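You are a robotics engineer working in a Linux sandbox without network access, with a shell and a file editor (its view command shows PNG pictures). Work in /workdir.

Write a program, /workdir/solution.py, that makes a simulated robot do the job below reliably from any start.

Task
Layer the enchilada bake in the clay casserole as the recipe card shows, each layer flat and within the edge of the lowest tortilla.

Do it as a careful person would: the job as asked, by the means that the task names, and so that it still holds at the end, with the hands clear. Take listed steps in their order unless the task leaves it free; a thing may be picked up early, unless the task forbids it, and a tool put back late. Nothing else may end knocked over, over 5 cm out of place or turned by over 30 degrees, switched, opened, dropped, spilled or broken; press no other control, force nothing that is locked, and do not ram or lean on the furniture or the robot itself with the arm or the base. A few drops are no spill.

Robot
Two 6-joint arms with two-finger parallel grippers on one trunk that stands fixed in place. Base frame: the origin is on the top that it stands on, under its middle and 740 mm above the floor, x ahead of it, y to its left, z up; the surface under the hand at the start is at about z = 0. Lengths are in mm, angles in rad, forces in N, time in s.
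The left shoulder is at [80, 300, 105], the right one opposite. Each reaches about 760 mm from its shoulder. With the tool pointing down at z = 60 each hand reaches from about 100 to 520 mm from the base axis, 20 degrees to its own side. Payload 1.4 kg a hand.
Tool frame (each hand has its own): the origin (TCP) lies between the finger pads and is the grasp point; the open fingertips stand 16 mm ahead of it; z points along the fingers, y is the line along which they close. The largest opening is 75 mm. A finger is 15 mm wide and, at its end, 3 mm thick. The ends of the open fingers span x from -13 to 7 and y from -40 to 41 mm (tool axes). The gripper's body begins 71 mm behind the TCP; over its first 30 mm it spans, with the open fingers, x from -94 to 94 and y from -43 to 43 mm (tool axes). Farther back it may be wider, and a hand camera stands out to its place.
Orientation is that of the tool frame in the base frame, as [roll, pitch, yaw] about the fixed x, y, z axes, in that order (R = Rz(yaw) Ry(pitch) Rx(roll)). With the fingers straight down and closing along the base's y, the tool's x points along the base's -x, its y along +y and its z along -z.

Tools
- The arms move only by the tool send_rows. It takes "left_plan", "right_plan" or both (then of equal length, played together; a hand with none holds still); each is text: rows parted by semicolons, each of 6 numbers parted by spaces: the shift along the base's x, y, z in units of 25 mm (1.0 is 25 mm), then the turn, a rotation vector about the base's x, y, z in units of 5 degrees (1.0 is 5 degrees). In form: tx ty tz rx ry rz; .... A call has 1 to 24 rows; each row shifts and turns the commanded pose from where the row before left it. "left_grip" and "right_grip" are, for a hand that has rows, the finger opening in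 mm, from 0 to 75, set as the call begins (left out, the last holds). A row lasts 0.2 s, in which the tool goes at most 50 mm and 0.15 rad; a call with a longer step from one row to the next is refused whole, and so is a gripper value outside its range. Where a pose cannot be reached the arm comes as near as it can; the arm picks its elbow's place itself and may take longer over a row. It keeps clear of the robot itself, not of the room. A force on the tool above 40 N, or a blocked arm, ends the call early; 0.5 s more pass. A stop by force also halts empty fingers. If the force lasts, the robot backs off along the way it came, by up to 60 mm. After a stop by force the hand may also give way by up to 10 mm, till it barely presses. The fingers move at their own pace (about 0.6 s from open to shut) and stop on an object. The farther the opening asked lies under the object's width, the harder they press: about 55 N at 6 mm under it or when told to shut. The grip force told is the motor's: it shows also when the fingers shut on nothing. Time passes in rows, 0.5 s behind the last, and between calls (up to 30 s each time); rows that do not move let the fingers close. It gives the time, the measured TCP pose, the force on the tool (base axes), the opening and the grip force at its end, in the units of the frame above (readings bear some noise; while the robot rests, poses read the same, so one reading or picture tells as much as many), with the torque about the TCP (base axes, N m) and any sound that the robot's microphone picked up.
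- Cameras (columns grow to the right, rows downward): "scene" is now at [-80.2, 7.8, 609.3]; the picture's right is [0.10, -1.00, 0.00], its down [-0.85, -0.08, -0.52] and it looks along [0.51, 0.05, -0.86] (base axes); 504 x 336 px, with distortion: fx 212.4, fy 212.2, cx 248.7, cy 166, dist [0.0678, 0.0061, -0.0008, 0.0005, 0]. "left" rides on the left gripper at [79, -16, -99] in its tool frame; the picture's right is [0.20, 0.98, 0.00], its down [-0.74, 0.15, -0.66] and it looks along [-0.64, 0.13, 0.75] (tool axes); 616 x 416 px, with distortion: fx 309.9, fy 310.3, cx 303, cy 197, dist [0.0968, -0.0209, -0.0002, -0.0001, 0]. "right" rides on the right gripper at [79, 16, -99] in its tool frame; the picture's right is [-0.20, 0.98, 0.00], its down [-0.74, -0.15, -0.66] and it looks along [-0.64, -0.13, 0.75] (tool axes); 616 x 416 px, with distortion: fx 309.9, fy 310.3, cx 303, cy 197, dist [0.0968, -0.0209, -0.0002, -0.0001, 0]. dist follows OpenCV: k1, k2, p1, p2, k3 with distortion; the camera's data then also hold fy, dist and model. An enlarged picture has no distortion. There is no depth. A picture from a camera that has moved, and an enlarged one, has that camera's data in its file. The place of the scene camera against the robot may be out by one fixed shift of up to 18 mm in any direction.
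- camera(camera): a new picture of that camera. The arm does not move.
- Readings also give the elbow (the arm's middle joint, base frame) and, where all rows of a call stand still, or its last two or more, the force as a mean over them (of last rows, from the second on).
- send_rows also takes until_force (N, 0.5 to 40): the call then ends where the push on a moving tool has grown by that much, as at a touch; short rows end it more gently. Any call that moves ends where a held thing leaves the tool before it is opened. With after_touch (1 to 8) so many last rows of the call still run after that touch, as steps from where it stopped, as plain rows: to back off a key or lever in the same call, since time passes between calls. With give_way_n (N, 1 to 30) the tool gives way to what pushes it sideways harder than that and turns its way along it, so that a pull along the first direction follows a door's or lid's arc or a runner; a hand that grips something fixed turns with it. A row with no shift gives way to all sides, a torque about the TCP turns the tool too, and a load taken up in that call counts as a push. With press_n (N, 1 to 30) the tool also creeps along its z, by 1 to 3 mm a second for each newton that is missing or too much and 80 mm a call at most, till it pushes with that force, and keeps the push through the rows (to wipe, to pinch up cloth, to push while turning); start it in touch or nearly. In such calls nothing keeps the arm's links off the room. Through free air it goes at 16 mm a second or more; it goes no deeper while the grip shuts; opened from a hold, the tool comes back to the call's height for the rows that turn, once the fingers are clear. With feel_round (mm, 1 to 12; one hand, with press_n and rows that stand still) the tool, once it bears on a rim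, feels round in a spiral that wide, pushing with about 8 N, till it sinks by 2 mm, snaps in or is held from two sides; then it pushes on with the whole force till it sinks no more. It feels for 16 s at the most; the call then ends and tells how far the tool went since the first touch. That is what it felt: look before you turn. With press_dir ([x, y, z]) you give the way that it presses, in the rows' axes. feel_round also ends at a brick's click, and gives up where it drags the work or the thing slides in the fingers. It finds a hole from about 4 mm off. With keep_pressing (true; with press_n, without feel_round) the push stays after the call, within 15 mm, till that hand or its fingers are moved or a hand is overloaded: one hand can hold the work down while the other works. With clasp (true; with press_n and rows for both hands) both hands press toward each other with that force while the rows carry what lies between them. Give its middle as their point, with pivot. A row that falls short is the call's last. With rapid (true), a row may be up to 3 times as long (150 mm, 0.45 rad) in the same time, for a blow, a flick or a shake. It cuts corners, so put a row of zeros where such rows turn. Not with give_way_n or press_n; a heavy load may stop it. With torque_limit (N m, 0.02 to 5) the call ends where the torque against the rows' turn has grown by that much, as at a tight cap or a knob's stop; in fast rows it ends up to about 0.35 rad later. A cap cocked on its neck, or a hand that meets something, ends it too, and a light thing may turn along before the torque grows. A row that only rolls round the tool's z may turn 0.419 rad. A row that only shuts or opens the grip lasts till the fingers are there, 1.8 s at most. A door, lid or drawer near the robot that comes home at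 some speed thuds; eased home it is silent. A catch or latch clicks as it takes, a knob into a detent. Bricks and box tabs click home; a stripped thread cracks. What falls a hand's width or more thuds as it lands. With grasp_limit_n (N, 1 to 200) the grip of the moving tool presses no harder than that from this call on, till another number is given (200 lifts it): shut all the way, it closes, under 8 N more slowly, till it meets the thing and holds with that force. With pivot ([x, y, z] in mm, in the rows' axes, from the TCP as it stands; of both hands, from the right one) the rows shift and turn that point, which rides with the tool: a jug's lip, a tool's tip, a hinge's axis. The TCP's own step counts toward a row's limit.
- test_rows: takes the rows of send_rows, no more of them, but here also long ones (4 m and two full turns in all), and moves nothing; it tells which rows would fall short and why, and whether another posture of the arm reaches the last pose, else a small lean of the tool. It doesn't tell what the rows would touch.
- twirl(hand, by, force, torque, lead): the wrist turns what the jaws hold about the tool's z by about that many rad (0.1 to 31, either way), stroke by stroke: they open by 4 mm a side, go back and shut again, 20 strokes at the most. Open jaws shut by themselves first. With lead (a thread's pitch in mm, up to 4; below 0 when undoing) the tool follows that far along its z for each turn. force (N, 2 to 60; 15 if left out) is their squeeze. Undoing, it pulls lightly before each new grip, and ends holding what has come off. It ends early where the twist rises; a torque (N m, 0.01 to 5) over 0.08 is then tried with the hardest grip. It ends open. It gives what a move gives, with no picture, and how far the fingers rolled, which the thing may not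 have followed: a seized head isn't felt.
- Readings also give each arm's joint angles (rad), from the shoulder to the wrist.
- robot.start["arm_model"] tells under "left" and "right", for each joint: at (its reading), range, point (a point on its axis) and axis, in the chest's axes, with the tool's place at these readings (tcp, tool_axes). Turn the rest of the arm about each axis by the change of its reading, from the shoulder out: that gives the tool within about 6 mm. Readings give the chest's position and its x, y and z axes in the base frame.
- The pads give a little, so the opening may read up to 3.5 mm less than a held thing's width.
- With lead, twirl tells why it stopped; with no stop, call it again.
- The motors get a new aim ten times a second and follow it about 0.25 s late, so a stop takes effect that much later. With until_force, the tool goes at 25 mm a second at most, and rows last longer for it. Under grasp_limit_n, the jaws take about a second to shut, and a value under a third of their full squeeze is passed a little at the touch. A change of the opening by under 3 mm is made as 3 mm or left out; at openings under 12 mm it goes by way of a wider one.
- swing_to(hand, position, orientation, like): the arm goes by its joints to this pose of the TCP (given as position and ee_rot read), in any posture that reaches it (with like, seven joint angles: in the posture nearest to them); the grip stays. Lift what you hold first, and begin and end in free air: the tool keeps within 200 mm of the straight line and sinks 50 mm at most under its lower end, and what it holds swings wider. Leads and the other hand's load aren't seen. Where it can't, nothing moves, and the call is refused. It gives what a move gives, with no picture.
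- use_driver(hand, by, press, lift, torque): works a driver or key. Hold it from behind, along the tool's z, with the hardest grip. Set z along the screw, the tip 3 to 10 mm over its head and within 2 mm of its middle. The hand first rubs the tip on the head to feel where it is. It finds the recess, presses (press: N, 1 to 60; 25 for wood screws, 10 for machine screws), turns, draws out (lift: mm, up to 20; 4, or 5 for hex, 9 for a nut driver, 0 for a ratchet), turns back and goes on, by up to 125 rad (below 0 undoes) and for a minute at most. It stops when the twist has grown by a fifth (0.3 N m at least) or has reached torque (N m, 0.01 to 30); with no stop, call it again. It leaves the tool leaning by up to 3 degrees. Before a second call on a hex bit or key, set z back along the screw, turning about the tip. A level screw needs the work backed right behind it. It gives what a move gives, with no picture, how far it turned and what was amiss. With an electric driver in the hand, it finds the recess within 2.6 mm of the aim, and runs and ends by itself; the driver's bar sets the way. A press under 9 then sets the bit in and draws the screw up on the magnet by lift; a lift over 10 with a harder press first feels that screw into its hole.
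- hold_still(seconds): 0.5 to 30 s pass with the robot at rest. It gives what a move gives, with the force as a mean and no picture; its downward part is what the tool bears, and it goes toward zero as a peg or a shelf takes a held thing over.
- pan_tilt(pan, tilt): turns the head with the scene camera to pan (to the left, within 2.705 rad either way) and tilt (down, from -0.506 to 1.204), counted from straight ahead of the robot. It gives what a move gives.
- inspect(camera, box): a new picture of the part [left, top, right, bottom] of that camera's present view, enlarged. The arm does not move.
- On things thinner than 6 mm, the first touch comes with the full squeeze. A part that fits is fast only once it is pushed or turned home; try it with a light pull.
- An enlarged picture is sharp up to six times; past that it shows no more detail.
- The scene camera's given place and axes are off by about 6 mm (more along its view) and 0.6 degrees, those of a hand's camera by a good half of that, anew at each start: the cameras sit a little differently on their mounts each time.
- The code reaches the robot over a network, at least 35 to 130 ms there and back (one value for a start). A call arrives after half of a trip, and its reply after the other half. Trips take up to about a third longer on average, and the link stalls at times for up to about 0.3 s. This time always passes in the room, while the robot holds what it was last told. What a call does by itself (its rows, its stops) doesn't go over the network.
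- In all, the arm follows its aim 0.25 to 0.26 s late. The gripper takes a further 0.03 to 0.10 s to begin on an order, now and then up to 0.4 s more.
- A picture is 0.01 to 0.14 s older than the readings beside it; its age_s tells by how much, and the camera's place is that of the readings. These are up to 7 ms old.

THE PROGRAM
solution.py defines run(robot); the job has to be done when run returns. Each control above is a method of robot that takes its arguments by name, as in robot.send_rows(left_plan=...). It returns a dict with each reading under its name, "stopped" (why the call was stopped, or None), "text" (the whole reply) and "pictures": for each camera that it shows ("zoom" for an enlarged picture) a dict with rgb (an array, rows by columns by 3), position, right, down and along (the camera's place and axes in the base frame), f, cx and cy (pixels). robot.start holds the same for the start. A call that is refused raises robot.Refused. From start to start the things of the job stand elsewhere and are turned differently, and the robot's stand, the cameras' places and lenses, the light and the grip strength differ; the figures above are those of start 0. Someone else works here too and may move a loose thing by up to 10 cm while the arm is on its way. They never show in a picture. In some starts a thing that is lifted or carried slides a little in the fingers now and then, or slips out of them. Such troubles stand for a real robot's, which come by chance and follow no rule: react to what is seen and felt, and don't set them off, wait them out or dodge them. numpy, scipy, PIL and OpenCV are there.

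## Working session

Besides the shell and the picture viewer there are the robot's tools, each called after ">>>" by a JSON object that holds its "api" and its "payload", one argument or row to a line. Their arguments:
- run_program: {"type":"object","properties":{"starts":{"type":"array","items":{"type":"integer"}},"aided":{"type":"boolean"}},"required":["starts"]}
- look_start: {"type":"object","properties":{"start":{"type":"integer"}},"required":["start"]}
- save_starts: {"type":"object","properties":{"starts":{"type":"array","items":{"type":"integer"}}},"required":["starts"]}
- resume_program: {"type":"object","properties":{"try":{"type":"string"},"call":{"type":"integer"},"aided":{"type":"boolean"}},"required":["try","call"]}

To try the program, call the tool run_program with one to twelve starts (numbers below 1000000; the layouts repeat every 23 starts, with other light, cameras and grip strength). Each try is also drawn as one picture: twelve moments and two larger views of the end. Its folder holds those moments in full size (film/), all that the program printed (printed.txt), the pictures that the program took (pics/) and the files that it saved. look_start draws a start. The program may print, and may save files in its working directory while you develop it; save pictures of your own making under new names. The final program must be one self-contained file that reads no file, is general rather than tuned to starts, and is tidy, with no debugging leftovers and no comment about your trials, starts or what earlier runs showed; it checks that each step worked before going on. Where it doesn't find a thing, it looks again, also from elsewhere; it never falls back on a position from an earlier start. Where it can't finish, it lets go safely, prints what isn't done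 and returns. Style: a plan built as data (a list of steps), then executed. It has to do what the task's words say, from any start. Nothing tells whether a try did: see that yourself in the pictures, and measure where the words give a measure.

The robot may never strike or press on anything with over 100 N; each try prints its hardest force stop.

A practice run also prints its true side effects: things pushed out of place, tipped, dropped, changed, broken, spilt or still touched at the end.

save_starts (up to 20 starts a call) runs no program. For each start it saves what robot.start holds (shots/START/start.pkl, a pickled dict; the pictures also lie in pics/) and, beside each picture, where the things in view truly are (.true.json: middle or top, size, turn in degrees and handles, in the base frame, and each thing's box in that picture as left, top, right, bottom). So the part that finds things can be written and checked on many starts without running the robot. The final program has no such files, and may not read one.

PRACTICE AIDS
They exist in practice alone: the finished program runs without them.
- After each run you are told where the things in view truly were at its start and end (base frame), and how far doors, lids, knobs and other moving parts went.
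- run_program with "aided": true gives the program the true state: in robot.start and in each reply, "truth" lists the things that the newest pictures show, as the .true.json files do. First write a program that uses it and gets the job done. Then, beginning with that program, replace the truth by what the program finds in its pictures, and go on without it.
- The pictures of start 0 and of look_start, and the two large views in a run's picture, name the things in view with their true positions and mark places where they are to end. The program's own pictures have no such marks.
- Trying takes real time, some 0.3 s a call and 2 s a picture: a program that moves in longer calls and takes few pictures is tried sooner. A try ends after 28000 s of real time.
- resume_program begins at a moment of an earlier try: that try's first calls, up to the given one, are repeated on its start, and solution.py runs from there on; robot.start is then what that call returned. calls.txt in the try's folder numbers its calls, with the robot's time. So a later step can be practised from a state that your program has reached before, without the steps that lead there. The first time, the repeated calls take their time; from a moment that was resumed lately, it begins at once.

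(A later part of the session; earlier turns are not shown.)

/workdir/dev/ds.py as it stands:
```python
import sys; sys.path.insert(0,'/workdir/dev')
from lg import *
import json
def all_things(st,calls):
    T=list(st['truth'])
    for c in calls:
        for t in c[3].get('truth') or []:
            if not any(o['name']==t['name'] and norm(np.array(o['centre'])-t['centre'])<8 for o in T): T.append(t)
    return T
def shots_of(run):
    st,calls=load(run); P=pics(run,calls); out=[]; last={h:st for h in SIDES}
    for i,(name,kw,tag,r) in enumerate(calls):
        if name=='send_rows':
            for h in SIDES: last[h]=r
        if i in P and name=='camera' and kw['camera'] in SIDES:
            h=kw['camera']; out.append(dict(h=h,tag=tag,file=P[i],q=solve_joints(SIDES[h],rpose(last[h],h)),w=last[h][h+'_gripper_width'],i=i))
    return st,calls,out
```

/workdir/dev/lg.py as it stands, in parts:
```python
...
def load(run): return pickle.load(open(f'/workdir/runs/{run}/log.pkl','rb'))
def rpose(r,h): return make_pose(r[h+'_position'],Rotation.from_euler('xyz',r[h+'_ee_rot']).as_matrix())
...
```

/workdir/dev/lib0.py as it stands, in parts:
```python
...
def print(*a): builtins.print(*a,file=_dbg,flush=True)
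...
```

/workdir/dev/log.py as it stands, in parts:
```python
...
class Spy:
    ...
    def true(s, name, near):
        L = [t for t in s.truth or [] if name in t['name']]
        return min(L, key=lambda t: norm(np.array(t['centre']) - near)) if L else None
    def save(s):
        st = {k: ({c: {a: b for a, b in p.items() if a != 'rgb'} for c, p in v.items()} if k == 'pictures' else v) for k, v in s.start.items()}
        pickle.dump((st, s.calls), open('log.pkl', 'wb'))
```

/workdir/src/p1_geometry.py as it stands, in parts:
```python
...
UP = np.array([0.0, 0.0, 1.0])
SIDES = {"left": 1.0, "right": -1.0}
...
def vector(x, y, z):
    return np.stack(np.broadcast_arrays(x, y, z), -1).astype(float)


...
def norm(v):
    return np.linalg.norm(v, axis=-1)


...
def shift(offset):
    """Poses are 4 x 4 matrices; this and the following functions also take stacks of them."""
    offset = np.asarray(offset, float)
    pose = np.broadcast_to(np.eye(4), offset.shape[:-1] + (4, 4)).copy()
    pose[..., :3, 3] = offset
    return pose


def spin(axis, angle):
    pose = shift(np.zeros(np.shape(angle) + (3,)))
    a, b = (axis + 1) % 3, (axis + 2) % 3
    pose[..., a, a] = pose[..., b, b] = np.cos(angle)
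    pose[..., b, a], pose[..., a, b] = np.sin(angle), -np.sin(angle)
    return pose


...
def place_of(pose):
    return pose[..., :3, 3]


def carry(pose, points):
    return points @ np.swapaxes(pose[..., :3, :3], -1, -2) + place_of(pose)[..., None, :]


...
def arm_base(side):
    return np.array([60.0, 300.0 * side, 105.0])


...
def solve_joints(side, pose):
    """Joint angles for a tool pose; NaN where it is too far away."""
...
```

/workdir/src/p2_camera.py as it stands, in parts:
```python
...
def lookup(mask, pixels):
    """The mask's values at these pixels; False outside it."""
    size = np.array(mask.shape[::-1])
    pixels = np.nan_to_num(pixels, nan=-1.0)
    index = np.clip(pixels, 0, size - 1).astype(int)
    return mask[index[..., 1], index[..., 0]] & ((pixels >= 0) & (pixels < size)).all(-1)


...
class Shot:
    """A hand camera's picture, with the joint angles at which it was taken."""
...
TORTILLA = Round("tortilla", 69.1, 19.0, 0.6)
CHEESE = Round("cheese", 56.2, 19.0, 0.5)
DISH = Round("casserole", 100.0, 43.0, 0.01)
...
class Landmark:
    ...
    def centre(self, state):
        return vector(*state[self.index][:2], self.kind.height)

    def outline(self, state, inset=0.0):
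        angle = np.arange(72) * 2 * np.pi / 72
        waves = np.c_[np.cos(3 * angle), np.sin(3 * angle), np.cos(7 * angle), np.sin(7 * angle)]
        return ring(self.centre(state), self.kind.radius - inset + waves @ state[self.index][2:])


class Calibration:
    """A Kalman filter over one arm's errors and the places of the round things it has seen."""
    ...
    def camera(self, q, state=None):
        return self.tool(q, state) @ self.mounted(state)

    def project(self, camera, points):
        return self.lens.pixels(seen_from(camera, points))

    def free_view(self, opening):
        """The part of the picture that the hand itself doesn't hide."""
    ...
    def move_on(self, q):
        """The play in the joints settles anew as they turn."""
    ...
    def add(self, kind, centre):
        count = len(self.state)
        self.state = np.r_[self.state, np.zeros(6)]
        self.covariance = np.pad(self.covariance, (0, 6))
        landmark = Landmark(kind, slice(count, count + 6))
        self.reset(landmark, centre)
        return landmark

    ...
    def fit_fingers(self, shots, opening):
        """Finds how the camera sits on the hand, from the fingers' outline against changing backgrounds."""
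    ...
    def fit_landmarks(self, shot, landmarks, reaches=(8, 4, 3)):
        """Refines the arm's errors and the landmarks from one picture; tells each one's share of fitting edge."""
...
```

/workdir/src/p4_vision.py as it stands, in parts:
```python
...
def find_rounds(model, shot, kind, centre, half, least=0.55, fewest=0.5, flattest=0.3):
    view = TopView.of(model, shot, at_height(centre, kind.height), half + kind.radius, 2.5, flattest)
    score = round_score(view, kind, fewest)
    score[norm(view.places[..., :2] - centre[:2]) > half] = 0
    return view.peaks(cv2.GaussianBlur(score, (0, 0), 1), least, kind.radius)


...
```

View /workdir/tmp/a.png

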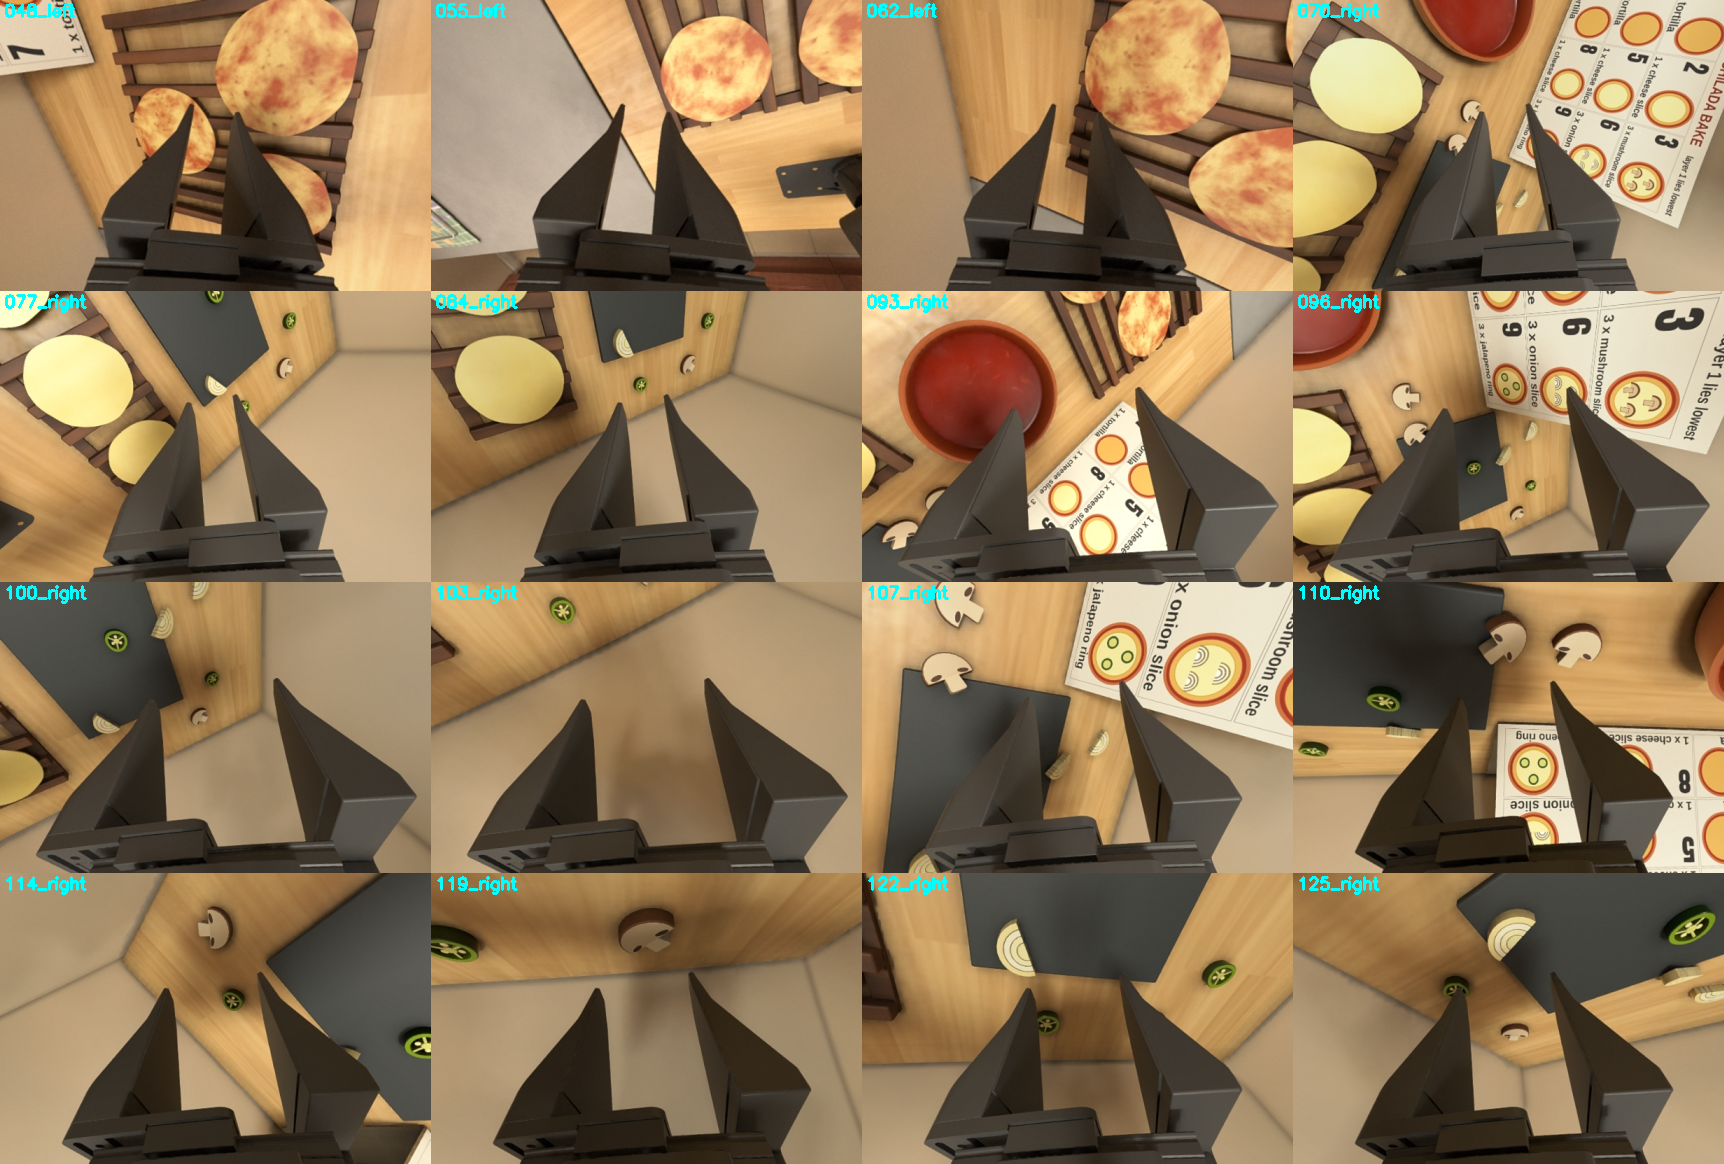

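```bash
cd /workdir && cat >> dev/ds.py <<'E'
RUNS=[f'013_start{s}' for s in (0,1,2,3,6,7,8,9,10,12,15,17)]
def rgb(f): return np.array(Image.open(f).convert('RGB'))
def fresh(run,st,h):
    pic=dict(st['pictures'][h],rgb=rgb(f'/workdir/runs/{run}/pics/000_{h}.png'))
    return Calibration(SIDES[h],solve_joints(SIDES[h],rpose(st,h)),pic)
def mkshot(m,x): return Shot(rgb(x['file']),x['q'],m.free_view(x['w']))
KIND={'tort':TORTILLA,'chee':CHEESE,'cass':DISH}
def kind_of(t): return next((k for n,k in KIND.items() if n in t['name']),None)
E
cat > an15.py <<'E'
import sys; sys.path.insert(0,'/workdir/dev')
from ds import *
import time
for run in RUNS:
    st,calls,S=shots_of(run); T=all_things(st,calls)
    for h in SIDES:
        m=fresh(run,st,h); X_=[x for x in S if x['h']==h and x['tag']=='survey']; shots=[mkshot(m,x) for x in X_]
        m.fit_fingers(shots,75.); out=[]; t0=time.time()
        for k,sh in enumerate(shots):
            sh.free=m.free_view(75.); eye=place_of(m.camera(sh.joints))
            for kind in (DISH,TORTILLA,CHEESE):
                for p,s in find_rounds(m,sh,kind,eye,380,.45,.6,.45):
                    d=min(norm((p-t['centre'])[:2]) for t in T if kind_of(t) is kind)
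                    out.append(f"{k}{kind.name[:2]}:{s:.2f}/{d:.0f}"+('!!!' if d>45 else ''))
        print(run[9:],h[0],' '.join(out))
print(time.time()-t0)
E
python3 an15.py
```

```text
0 l 0ca:0.83/22 0to:0.68/24 0to:0.63/31 0to:0.58/263!!! 0to:0.53/26 0ch:0.55/669!!! 0ch:0.49/494!!! 1to:0.80/17 1to:0.63/17 1to:0.55/25 1ch:0.55/647!!! 2to:0.91/15 2to:0.79/20 2to:0.77/19 2ch:0.53/589!!! 2ch:0.52/509!!! 3ca:0.93/20 3to:0.53/25 3ch:0.52/570!!! 4ca:0.84/16 4to:0.82/14 4ch:0.45/386!!!
0 r 1ch:0.96/5 2to:0.50/731!!! 2ch:0.94/2 2ch:0.67/3 3to:0.54/612!!! 3ch:0.94/2 3ch:0.92/7 4to:0.50/451!!! 4ch:0.93/5 4ch:0.69/4 4ch:0.63/2
1 l 0to:0.76/3 0ch:0.51/446!!! 0ch:0.47/602!!! 1to:0.81/10 1to:0.81/2 1to:0.55/9 1ch:0.49/456!!! 2to:0.87/3 2to:0.84/9 2to:0.81/5 2ch:0.58/601!!! 3to:0.89/10 3to:0.81/5 4ca:0.46/25 4to:0.91/8 4to:0.80/7 4to:0.53/8 4to:0.48/153!!! 4ch:0.57/582!!! 4ch:0.56/436!!! 4ch:0.54/605!!! 4ch:0.49/565!!!
1 r 1to:0.63/585!!! 1ch:0.96/13 1ch:0.86/16 2to:0.52/724!!! 2to:0.51/797!!! 2to:0.48/753!!! 2ch:0.90/16 2ch:0.89/14 2ch:0.59/12 3to:0.49/280!!! 3ch:0.74/18 3ch:0.46/340!!! 4to:0.52/610!!! 4ch:0.92/10
2 l 0ca:0.53/1 0to:0.73/12 0ch:0.45/599!!! 1to:0.85/7 1to:0.81/13 1to:0.80/15 1ch:0.59/575!!! 1ch:0.51/661!!! 2ca:0.46/4 2to:0.92/10 2to:0.84/14 2to:0.78/8 2to:0.53/169!!! 2ch:0.62/594!!! 2ch:0.52/516!!! 2ch:0.51/389!!! 3ca:0.69/9 4ca:0.93/3 4to:0.71/8 4to:0.49/279!!! 4to:0.45/164!!! 4ch:0.56/479!!!
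2 r 1ch:0.92/19 2to:0.47/746!!! 2ch:0.95/19 2ch:0.83/13 3to:0.53/636!!! 3ch:0.82/9 3ch:0.76/11 4ch:0.76/5 4ch:0.71/8 4ch:0.66/16 4ch:0.48/311!!!
3 l 0to:0.75/12 2to:0.82/5 2to:0.49/145!!! 2ch:0.60/743!!! 3to:0.75/5 3to:0.66/6 3to:0.51/3 3ch:0.59/624!!! 3ch:0.53/480!!! 3ch:0.45/599!!! 4to:0.89/8
3 r 1to:0.67/483!!! 1ch:0.83/19 2ca:0.63/13 2to:0.64/249!!! 2ch:0.57/206!!! 2ch:0.55/18 3ca:0.55/29 3to:0.56/241!!! 3to:0.47/44 3ch:0.61/431!!! 3ch:0.50/246!!! 4ca:0.68/24 4to:0.59/271!!! 4ch:0.59/192!!!
6 l 0ca:0.46/15 0to:0.80/8 0to:0.60/8 0to:0.46/13 0ch:0.54/483!!! 0ch:0.52/643!!! 1to:0.89/5 1to:0.83/7 1to:0.69/10 1to:0.47/223!!! 1ch:0.54/633!!! 2ca:0.57/4 2to:0.92/6 2to:0.78/9 2to:0.70/4 2to:0.57/230!!! 2to:0.51/200!!! 2to:0.48/154!!! 2ch:0.60/599!!! 2ch:0.57/254!!! 2ch:0.55/499!!! 2ch:0.52/377!!! 3ca:0.51/16 3to:0.49/240!!! 4ca:0.84/22 4to:0.65/7 4to:0.55/242!!! 4ch:0.53/465!!!
6 r 1ch:0.95/6 2ch:0.96/5 2ch:0.92/3 3to:0.54/612!!! 3to:0.46/473!!! 3ch:0.95/3 3ch:0.84/6 3ch:0.51/120!!! 4ch:0.93/4 4ch:0.69/7
7 l 0to:0.87/3 0to:0.75/9 0to:0.67/5 0ch:0.61/640!!! 0ch:0.46/584!!! 0ch:0.45/478!!! 1to:0.87/4 1to:0.86/3 1to:0.45/227!!! 1ch:0.52/371!!! 1ch:0.47/636!!! 1ch:0.47/585!!! 2ca:0.56/8 2to:0.90/3 2to:0.89/5 2to:0.84/10 2to:0.54/215!!! 2to:0.49/155!!! 2ch:0.56/269!!! 2ch:0.55/567!!! 2ch:0.52/349!!! 2ch:0.51/493!!! 3ca:0.46/9 3to:0.61/4 3to:0.52/229!!! 3ch:0.64/555!!! 4ca:0.85/20 4to:0.72/4 4to:0.59/234!!! 4ch:0.49/223!!! 4ch:0.48/463!!!
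7 r 1to:0.46/707!!! 1ch:0.94/10 2ch:0.92/7 2ch:0.54/8 3to:0.66/593!!! 3ch:0.93/10 3ch:0.83/14 4ch:0.85/10 4ch:0.81/8 4ch:0.57/9
8 l 0to:0.75/9 0to:0.64/15 0ch:0.70/593!!! 1to:0.83/14 1to:0.82/9 1to:0.71/8 1ch:0.59/445!!! 1ch:0.57/595!!! 2to:0.86/10 2to:0.81/9 2to:0.72/15 3ca:0.51/22 3to:0.83/12 3to:0.77/10 3ch:0.52/414!!! 3ch:0.47/303!!! 4ca:0.56/16 4to:0.86/11 4to:0.81/9 4ch:0.64/443!!! 4ch:0.53/342!!!
8 r 1ch:0.91/10 1ch:0.84/15 2ch:0.91/12 2ch:0.83/16 2ch:0.64/14 2ch:0.51/121!!! 2ch:0.45/235!!! 3to:0.52/560!!! 3ch:0.82/22 3ch:0.80/15 4to:0.54/438!!! 4to:0.52/650!!! 4ch:0.95/10 4ch:0.88/19 4ch:0.48/216!!!
9 l 0ca:0.60/22 0to:0.81/13 0to:0.69/11 0to:0.58/4 0to:0.45/269!!! 0ch:0.57/622!!! 0ch:0.50/460!!! 0ch:0.47/393!!! 1to:0.89/10 1to:0.81/13 1to:0.65/9 1to:0.47/236!!! 1ch:0.63/614!!! 2ca:0.50/12 2to:0.90/8 2to:0.79/8 2to:0.75/11 2to:0.47/178!!! 2ch:0.57/559!!! 2ch:0.52/349!!! 3ca:0.79/24 3to:0.47/268!!! 3ch:0.50/556!!! 4ca:0.84/18 4to:0.69/9 4to:0.46/153!!! 4ch:0.51/447!!!
9 r 0to:0.46/716!!! 0ch:0.69/2 1ch:0.94/2 2ch:0.93/2 2ch:0.91/1 3to:0.57/447!!! 3ch:0.95/5 3ch:0.95/3 3ch:0.45/9 4to:0.62/596!!! 4to:0.56/449!!! 4ch:0.95/2 4ch:0.94/6 4ch:0.90/4
10 l 0to:0.54/21 1to:0.85/15 1to:0.57/13 1ch:0.49/725!!! 2to:0.84/8 2to:0.74/13 2to:0.63/15 2ch:0.63/600!!! 2ch:0.47/736!!! 3to:0.54/19 3to:0.52/10 3ch:0.62/535!!! 3ch:0.53/427!!! 4ca:0.63/26 4to:0.68/16 4to:0.65/11 4ch:0.56/443!!!
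10 r 1to:0.62/566!!! 1ch:0.95/12 1ch:0.90/5 1ch:0.49/136!!! 2ch:0.92/18 2ch:0.81/4 2ch:0.56/6 3ch:0.92/22 4to:0.52/663!!! 4ch:0.92/11
12 l 0to:0.85/9 0to:0.77/11 0to:0.61/9 0ch:0.56/648!!! 0ch:0.50/473!!! 1to:0.92/8 1to:0.88/10 1to:0.86/6 1ch:0.60/635!!! 1ch:0.52/486!!! 2to:0.89/8 2to:0.85/8 2to:0.81/5 3to:0.85/8 3to:0.77/13 3to:0.47/219!!! 3ch:0.49/402!!! 4ca:0.58/24 4to:0.85/5 4to:0.74/13 4to:0.49/156!!! 4ch:0.54/559!!! 4ch:0.52/565!!! 4ch:0.49/484!!! 4ch:0.47/400!!!
12 r 0ch:0.46/97!!! 1ch:0.93/12 1ch:0.92/17 1ch:0.49/105!!! 1ch:0.46/135!!! 2ch:0.93/13 2ch:0.91/9 2ch:0.90/17 2ch:0.59/106!!! 2ch:0.46/139!!! 3ch:0.91/9 4to:0.56/644!!! 4ch:0.93/13 4ch:0.60/7 4ch:0.46/342!!!
15 l 0ca:0.69/14 0to:0.82/23 0to:0.67/27 0to:0.66/29 0to:0.53/227!!! 0ch:0.57/627!!! 0ch:0.50/401!!! 1to:0.79/17 1to:0.62/18 1to:0.60/25 1to:0.52/223!!! 1ch:0.54/605!!! 1ch:0.45/398!!! 2ca:0.50/12 2to:0.86/15 2to:0.81/19 2to:0.76/18 2ch:0.53/569!!! 3ca:0.89/13 3to:0.54/26 3to:0.47/225!!! 3to:0.46/19 3ch:0.53/562!!! 3ch:0.47/433!!! 4ca:0.77/17 4to:0.79/12 4to:0.45/229!!!
15 r 0ch:0.57/19 1ch:0.91/14 2ch:0.95/13 2ch:0.91/14 3ch:0.94/17 3ch:0.89/18 4to:0.48/445!!! 4ch:0.92/11 4ch:0.90/18 4ch:0.73/15
17 l 0to:0.62/28 0to:0.56/29 0ch:0.48/515!!! 1to:0.74/21 1to:0.53/31 1to:0.52/26 1ch:0.53/662!!! 2ca:0.58/12 2to:0.84/22 2to:0.57/21 2to:0.52/115!!! 2to:0.51/214!!! 2to:0.47/187!!! 2to:0.46/25 2ch:0.53/383!!! 2ch:0.51/625!!! 2ch:0.51/280!!! 2ch:0.50/390!!! 3ca:0.46/42 4ca:0.73/39 4to:0.64/20 4ch:0.51/485!!! 4ch:0.46/253!!!
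17 r 0ch:0.47/98!!! 1ch:0.94/13 2ch:0.97/10 2ch:0.82/9 3to:0.62/610!!! 3to:0.60/468!!! 3ch:0.87/17 3ch:0.78/15 4ch:0.86/15 4ch:0.82/14 4ch:0.57/14
0.8530740737915039
```

```bash
cd /workdir && cat > dev/cal_all.py <<'E'
"""Replays the aided calibration and stores each shot's camera."""
import sys; sys.path.insert(0,'/workdir/dev')
from ds import *
def refit(m,marks,shot,reaches=(10,5,3)):
    cam=m.camera(shot.joints)
    vis=[l for l in marks if lookup(shot.free,m.project(cam,l.outline(m.state))).sum()>15 and norm(l.centre(m.state)-place_of(cam))<480]
    if vis: m.fit_landmarks(shot,vis,reaches)
out={}
for run in RUNS:
    st,calls,S=shots_of(run); T=all_things(st,calls)
    for h in SIDES:
        m=fresh(run,st,h); X_=[x for x in S if x['h']==h]; sv=[mkshot(m,x) for x in X_[:5]]
        m.fit_fingers(sv,75.); marks=[]
        for t in T:
            if kind_of(t):
                l=m.add(kind_of(t),np.array(t['centre'])); marks.append(l); i=l.index.start; m.covariance[i,i]=m.covariance[i+1,i+1]=.5
        for k,sh in enumerate(sv):
            sh.free=m.free_view(75.); m.move_on(sh.joints); refit(m,marks,sh,(30,16,8,4,3) if k<3 else (10,5,3))
        for x in X_:
            sh=mkshot(m,x); m.move_on(sh.joints); refit(m,marks,sh); x['state']=m.state.copy(); x['cov']=m.covariance.copy()
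    out[run]=(st,S,T)
pickle.dump(out,open('/workdir/tmp/cal13.pkl','wb'))
E
time python3 dev/cal_all.py
cat >> dev/ds.py <<'E'
def dataset(tags=None,runs=None):
    D=pickle.load(open('/workdir/tmp/cal13.pkl','rb'))
    for run,(st,S,T) in D.items():
        if runs and run not in runs: continue
        M={h:fresh(run,st,h) for h in SIDES}
        for x in S:
            if tags and x['tag'] not in tags: continue
            m=M[x['h']]; m.state=x['state']; m.covariance=x['cov']
            yield run,m,mkshot(m,x),x,T
E
cat > an16.py <<'E'
import sys; sys.path.insert(0,'/workdir/dev')
from ds import *
tiles={k:[] for k in ('mush','onio','jala')}
for run,m,sh,x,T in dataset(('close','scan','pre','chee')):
    cam=m.camera(sh.joints)
    for t in T:
        if t['name'][:4] not in tiles or t['tilt']>3: continue
        c=np.array(t['centre'])+5*UP; d=place_of(cam)-c
        if norm(d)>300 or d[2]/norm(d)<.7: continue
        g=np.arange(-36,36,.5); F=shift(c)@spin(Z,np.radians(t['yaw']))
        P=carry(F,vector(g[None,:],-g[:,None],0).reshape(-1,3)).reshape(len(g),len(g),3); px=m.project(cam,P).astype(np.float32)
        if lookup(sh.free,px[30:-30,30:-30]).mean()<.98: continue
        tiles[t['name'][:4]].append(cv2.remap(sh.rgb,px,None,cv2.INTER_LINEAR))
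print({k:len(v) for k,v in tiles.items()})
rows=[]
for k,v in tiles.items():
    v=v[::max(1,len(v)//20)][:20]
    v+= [v[0]*0]*(20-len(v))
    for tile in v: cv2.drawMarker(tile,(72,72),(0,0,255),cv2.MARKER_CROSS,8)
    rows+=[np.hstack(v[:10]),np.hstack(v[10:20])]
Image.fromarray(np.vstack(rows)).save('tmp/a.png')
E
python3 an16.py
```

```text
{'mush': 44, 'onio': 24, 'jala': 43}
real	1m47.630s
user	3m15.018s
sys	0m0.381s
```

View /workdir/tmp/a.png

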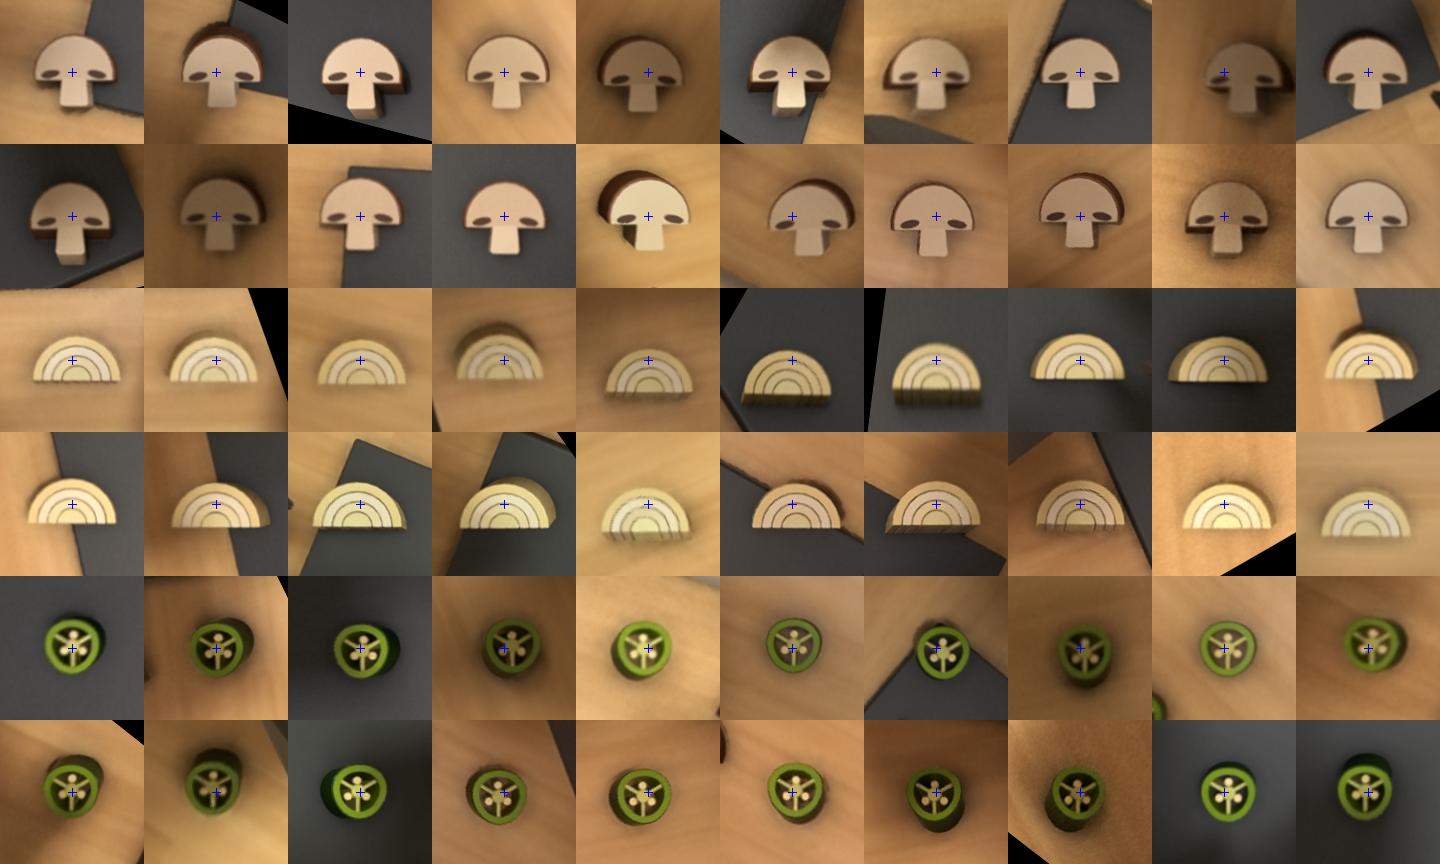

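```bash
cd /workdir && cat > dev/layouts.py <<'E'
import sys; sys.path.insert(0,'/workdir/dev')
from ds import *
import re,os
L={k:[] for k in range(23)}
def add(n,T):
    for t in T:
        if not any(o['name']==t['name'] and norm(np.array(o['centre'])-t['centre'])<25 for o in L[n%23]): L[n%23].append(dict(t,start=n))
for run in sorted(glob.glob('/workdir/runs/013*')):
    st,calls=load(os.path.basename(run)); add(int(run.split('start')[1]),all_things(st,calls))
for d in sorted(glob.glob('/workdir/shots/*'),key=lambda d:int(os.path.basename(d))):
    for f in glob.glob(d+'/pics/*.true.json'): add(int(os.path.basename(d)),json.load(open(f))['things'])
pickle.dump(L,open('/workdir/tmp/layouts.pkl','wb'))
for k,T in L.items():
    top=[t for t in T if t['name'][:4] in('mush','onio','jala')]
    card=[(t['centre'][:2],t['yaw']) for t in T if 'card' in t['name']]
    r=sorted([(round(min(norm((np.array(t['centre'])-arm_base(s))[:2]) for s in(1,-1))),t['name'][0],t['centre'][0],t['centre'][1]) for t in top])[-3:]
    print(k,sorted({t['start'] for t in T}),len(top),len([t for t in T if kind_of(t)]),card,r)
E
python3 dev/layouts.py
```

```text
0 [0] 9 7 [] [(498, 'o', 498.0, -63.0), (563, 'j', 622.0, -341.0), (564, 'o', 596.0, -124.0)]
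1 [1, 24] 9 7 [] [(566, 'j', 597.0, -478.0), (576, 'o', 634.0, -253.0), (593, 'j', 651.0, -343.0)]
2 [2] 9 7 [([641.0, 126.0], -90.0)] [(568, 'j', 620.0, -206.0), (622, 'm', 682.0, -308.0), (640, 'j', 697.0, -238.0)]
3 [3, 26] 9 7 [] [(575, 'j', 496.0, -675.0), (576, 'm', 422.0, -748.0), (608, 'm', 611.0, -557.0)]
4 [4, 27] 9 7 [] [(493, 'j', 546.0, -383.0), (568, 'o', 612.0, -166.0), (584, 'j', 613.0, -111.0)]
5 [5, 28] 9 7 [] [(481, 'm', 541.0, -303.0), (520, 'j', 495.0, -15.0), (565, 'm', 621.0, -233.0)]
6 [6] 9 7 [([639.0, 158.0], -87.0)] [(522, 'j', 494.0, -10.0), (536, 'j', 586.0, -404.0), (566, 'o', 621.0, -225.0)]
7 [7] 9 7 [] [(576, 'j', 635.0, -268.0), (636, 'o', 695.0, -259.0), (668, 'j', 702.0, -115.0)]
8 [8] 9 7 [] [(556, 'm', 579.0, -499.0), (576, 'o', 635.0, -268.0), (577, 'j', 624.0, -424.0)]
9 [9, 32] 9 7 [] [(493, 'm', 526.0, -138.0), (569, 'o', 629.0, -289.0), (660, 'm', 694.0, -117.0)]
10 [10] 9 7 [([636.0, 44.0], -90.0)] [(506, 'o', 558.0, -387.0), (544, 'o', 604.0, -317.0), (610, 'm', 646.0, -469.0)]
11 [11, 34] 8 7 [] [(491, 'j', 546.0, -372.0), (512, 'o', 572.0, -278.0), (514, 'm', 496.0, 27.0)]
12 [12, 35] 10 7 [([641.0, 26.0], -90.0)] [(544, 'm', 602.0, -250.0), (550, 'm', 608.0, -342.0), (591, 'j', 649.0, -344.0)]
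13 [13, 36] 9 7 [] [(525, 'o', 576.0, -398.0), (591, 'm', 637.0, -171.0), (617, 'j', 677.0, -282.0)]
14 [14] 9 7 [] [(496, 'o', 520.0, -485.0), (562, 'o', 617.0, -372.0), (568, 'o', 620.0, -205.0)]
15 [15] 9 7 [([641.0, 126.0], -90.0)] [(482, 'j', 541.0, -277.0), (577, 'o', 633.0, -234.0), (618, 'm', 678.0, -298.0)]
16 [16, 39] 9 7 [] [(527, 'o', 568.0, -161.0), (559, 'o', 618.0, -336.0), (633, 'm', 682.0, -184.0)]
17 [17] 10 7 [] [(488, 'm', 480.0, 51.0), (566, 'm', 616.0, -194.0), (619, 'j', 678.0, -330.0)]
18 [18] 9 7 [] [(506, 'm', 557.0, -394.0), (582, 'o', 634.0, -205.0), (584, 'm', 644.0, -316.0)]
19 [19] 9 7 [] [(525, 'o', 492.0, -2.0), (591, 'j', 628.0, -463.0), (602, 'j', 660.0, -354.0)]
20 [20] 8 7 [] [(515, 'o', 553.0, -150.0), (516, 'j', 566.0, -401.0), (602, 'o', 653.0, -195.0)]
21 [21] 8 7 [] [(580, 'j', 617.0, -138.0), (589, 'm', 640.0, -195.0), (591, 'j', 651.0, -321.0)]
22 [22] 9 7 [] [(479, 'm', 529.0, -398.0), (579, 'j', 636.0, -245.0), (594, 'o', 637.0, -159.0)]
```

```bash
cd /workdir && python3 - <<'E'
import sys; sys.path.insert(0,'/workdir/dev')
from ds import *
for run in ('013_start12','013_start17'):
    st,calls=load(run); T=list(st['truth']); last=st; seen={}
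    for i,c in enumerate(calls):
        if c[0]=='send_rows': last=c[3]
        if c[0]!='camera': continue
        for t in c[3].get('truth') or []:
            if t['name'][:4] in('mush','onio','jala'):
                seen.setdefault((t['name'][:4],)+tuple(t['centre'][:2]),[]).append(i)
    print(run)
    for k,v in sorted(seen.items()): print('  ',k,v[0],v[-1],len(v))
    print([(i,c[2][:3],[round(v) for v in c[3]['right_position']],c[3]['time']) for i,c in enumerate(calls) if c[0]=='send_rows' and i>72 and c[1].get('right_plan','').count(';')>0])
E
```

```text
013_start12
   ('jala', 453.0, 82.0) 2 117 36
   ('jala', 477.0, -253.0) 2 117 36
   ('jala', 649.0, -344.0) 2 117 36
   ('mush', 407.0, -513.0) 2 117 36
   ('mush', 505.0, -528.0) 2 117 36
   ('mush', 602.0, -250.0) 2 88 27
   ('mush', 608.0, -342.0) 92 117 9
   ('onio', 387.0, -188.0) 2 117 36
   ('onio', 433.0, -411.0) 2 117 36
   ('onio', 475.0, -99.0) 2 117 36
[(73, 'che', [215, -443, 175], 117.1), (74, 'sca', [284, -9, 237], 121.7), (77, 'sca', [456, -104, 247], 125.9), (80, 'sca', [503, -324, 246], 129.2), (83, 'sca', [378, -459, 213], 132.2), (86, 'clo', [630, -281, 146], 136.4), (89, 'pre', [591, -259, 85], 143.0), (90, 'pre', [597, -257, 67], 145.4), (93, 'clo', [384, -493, 127], 149.5), (96, 'pre', [411, -501, 72], 155.8), (99, 'clo', [445, -174, 149], 160.4), (102, 'pre', [383, -193, 81], 165.1), (105, 'clo', [496, 69, 146], 170.3), (108, 'pre', [448, 71, 75], 176.2), (111, 'clo', [430, -146, 210], 183.1), (112, 'clo', [672, -379, 153], 186.5), (115, 'pre', [642, -342, 73], 192.4)]
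013_start17
   ('jala', 497.0, -90.0) 2 112 35
   ('jala', 523.0, -393.0) 2 112 35
   ('jala', 678.0, -330.0) 2 109 26
   ('mush', 411.0, -35.0) 88 112 9
   ('mush', 413.0, -97.0) 2 85 26
   ('mush', 480.0, 51.0) 2 112 35
   ('mush', 616.0, -194.0) 2 112 35
   ('onio', 399.0, -297.0) 2 85 23
   ('onio', 445.0, -316.0) 2 112 35
   ('onio', 536.0, -207.0) 2 112 35
[(73, 'che', [261, -376, 180], 111.2), (74, 'sca', [313, 56, 266], 115.4), (77, 'sca', [481, -83, 271], 119.6), (80, 'sca', [507, -322, 180], 123.3), (83, 'clo', [463, -71, 158], 128.3), (86, 'pre', [409, -91, 86], 133.0), (89, 'clo', [652, -209, 162], 139.7), (92, 'pre', [613, -192, 90], 144.3), (95, 'clo', [567, -214, 93], 149.2), (98, 'pre', [533, -205, 86], 154.0), (101, 'clo', [535, -92, 164], 158.4), (104, 'pre', [493, -84, 87], 164.0), (107, 'clo', [514, -358, 83], 167.7), (110, 'pre', [521, -397, 80], 170.3)]
```

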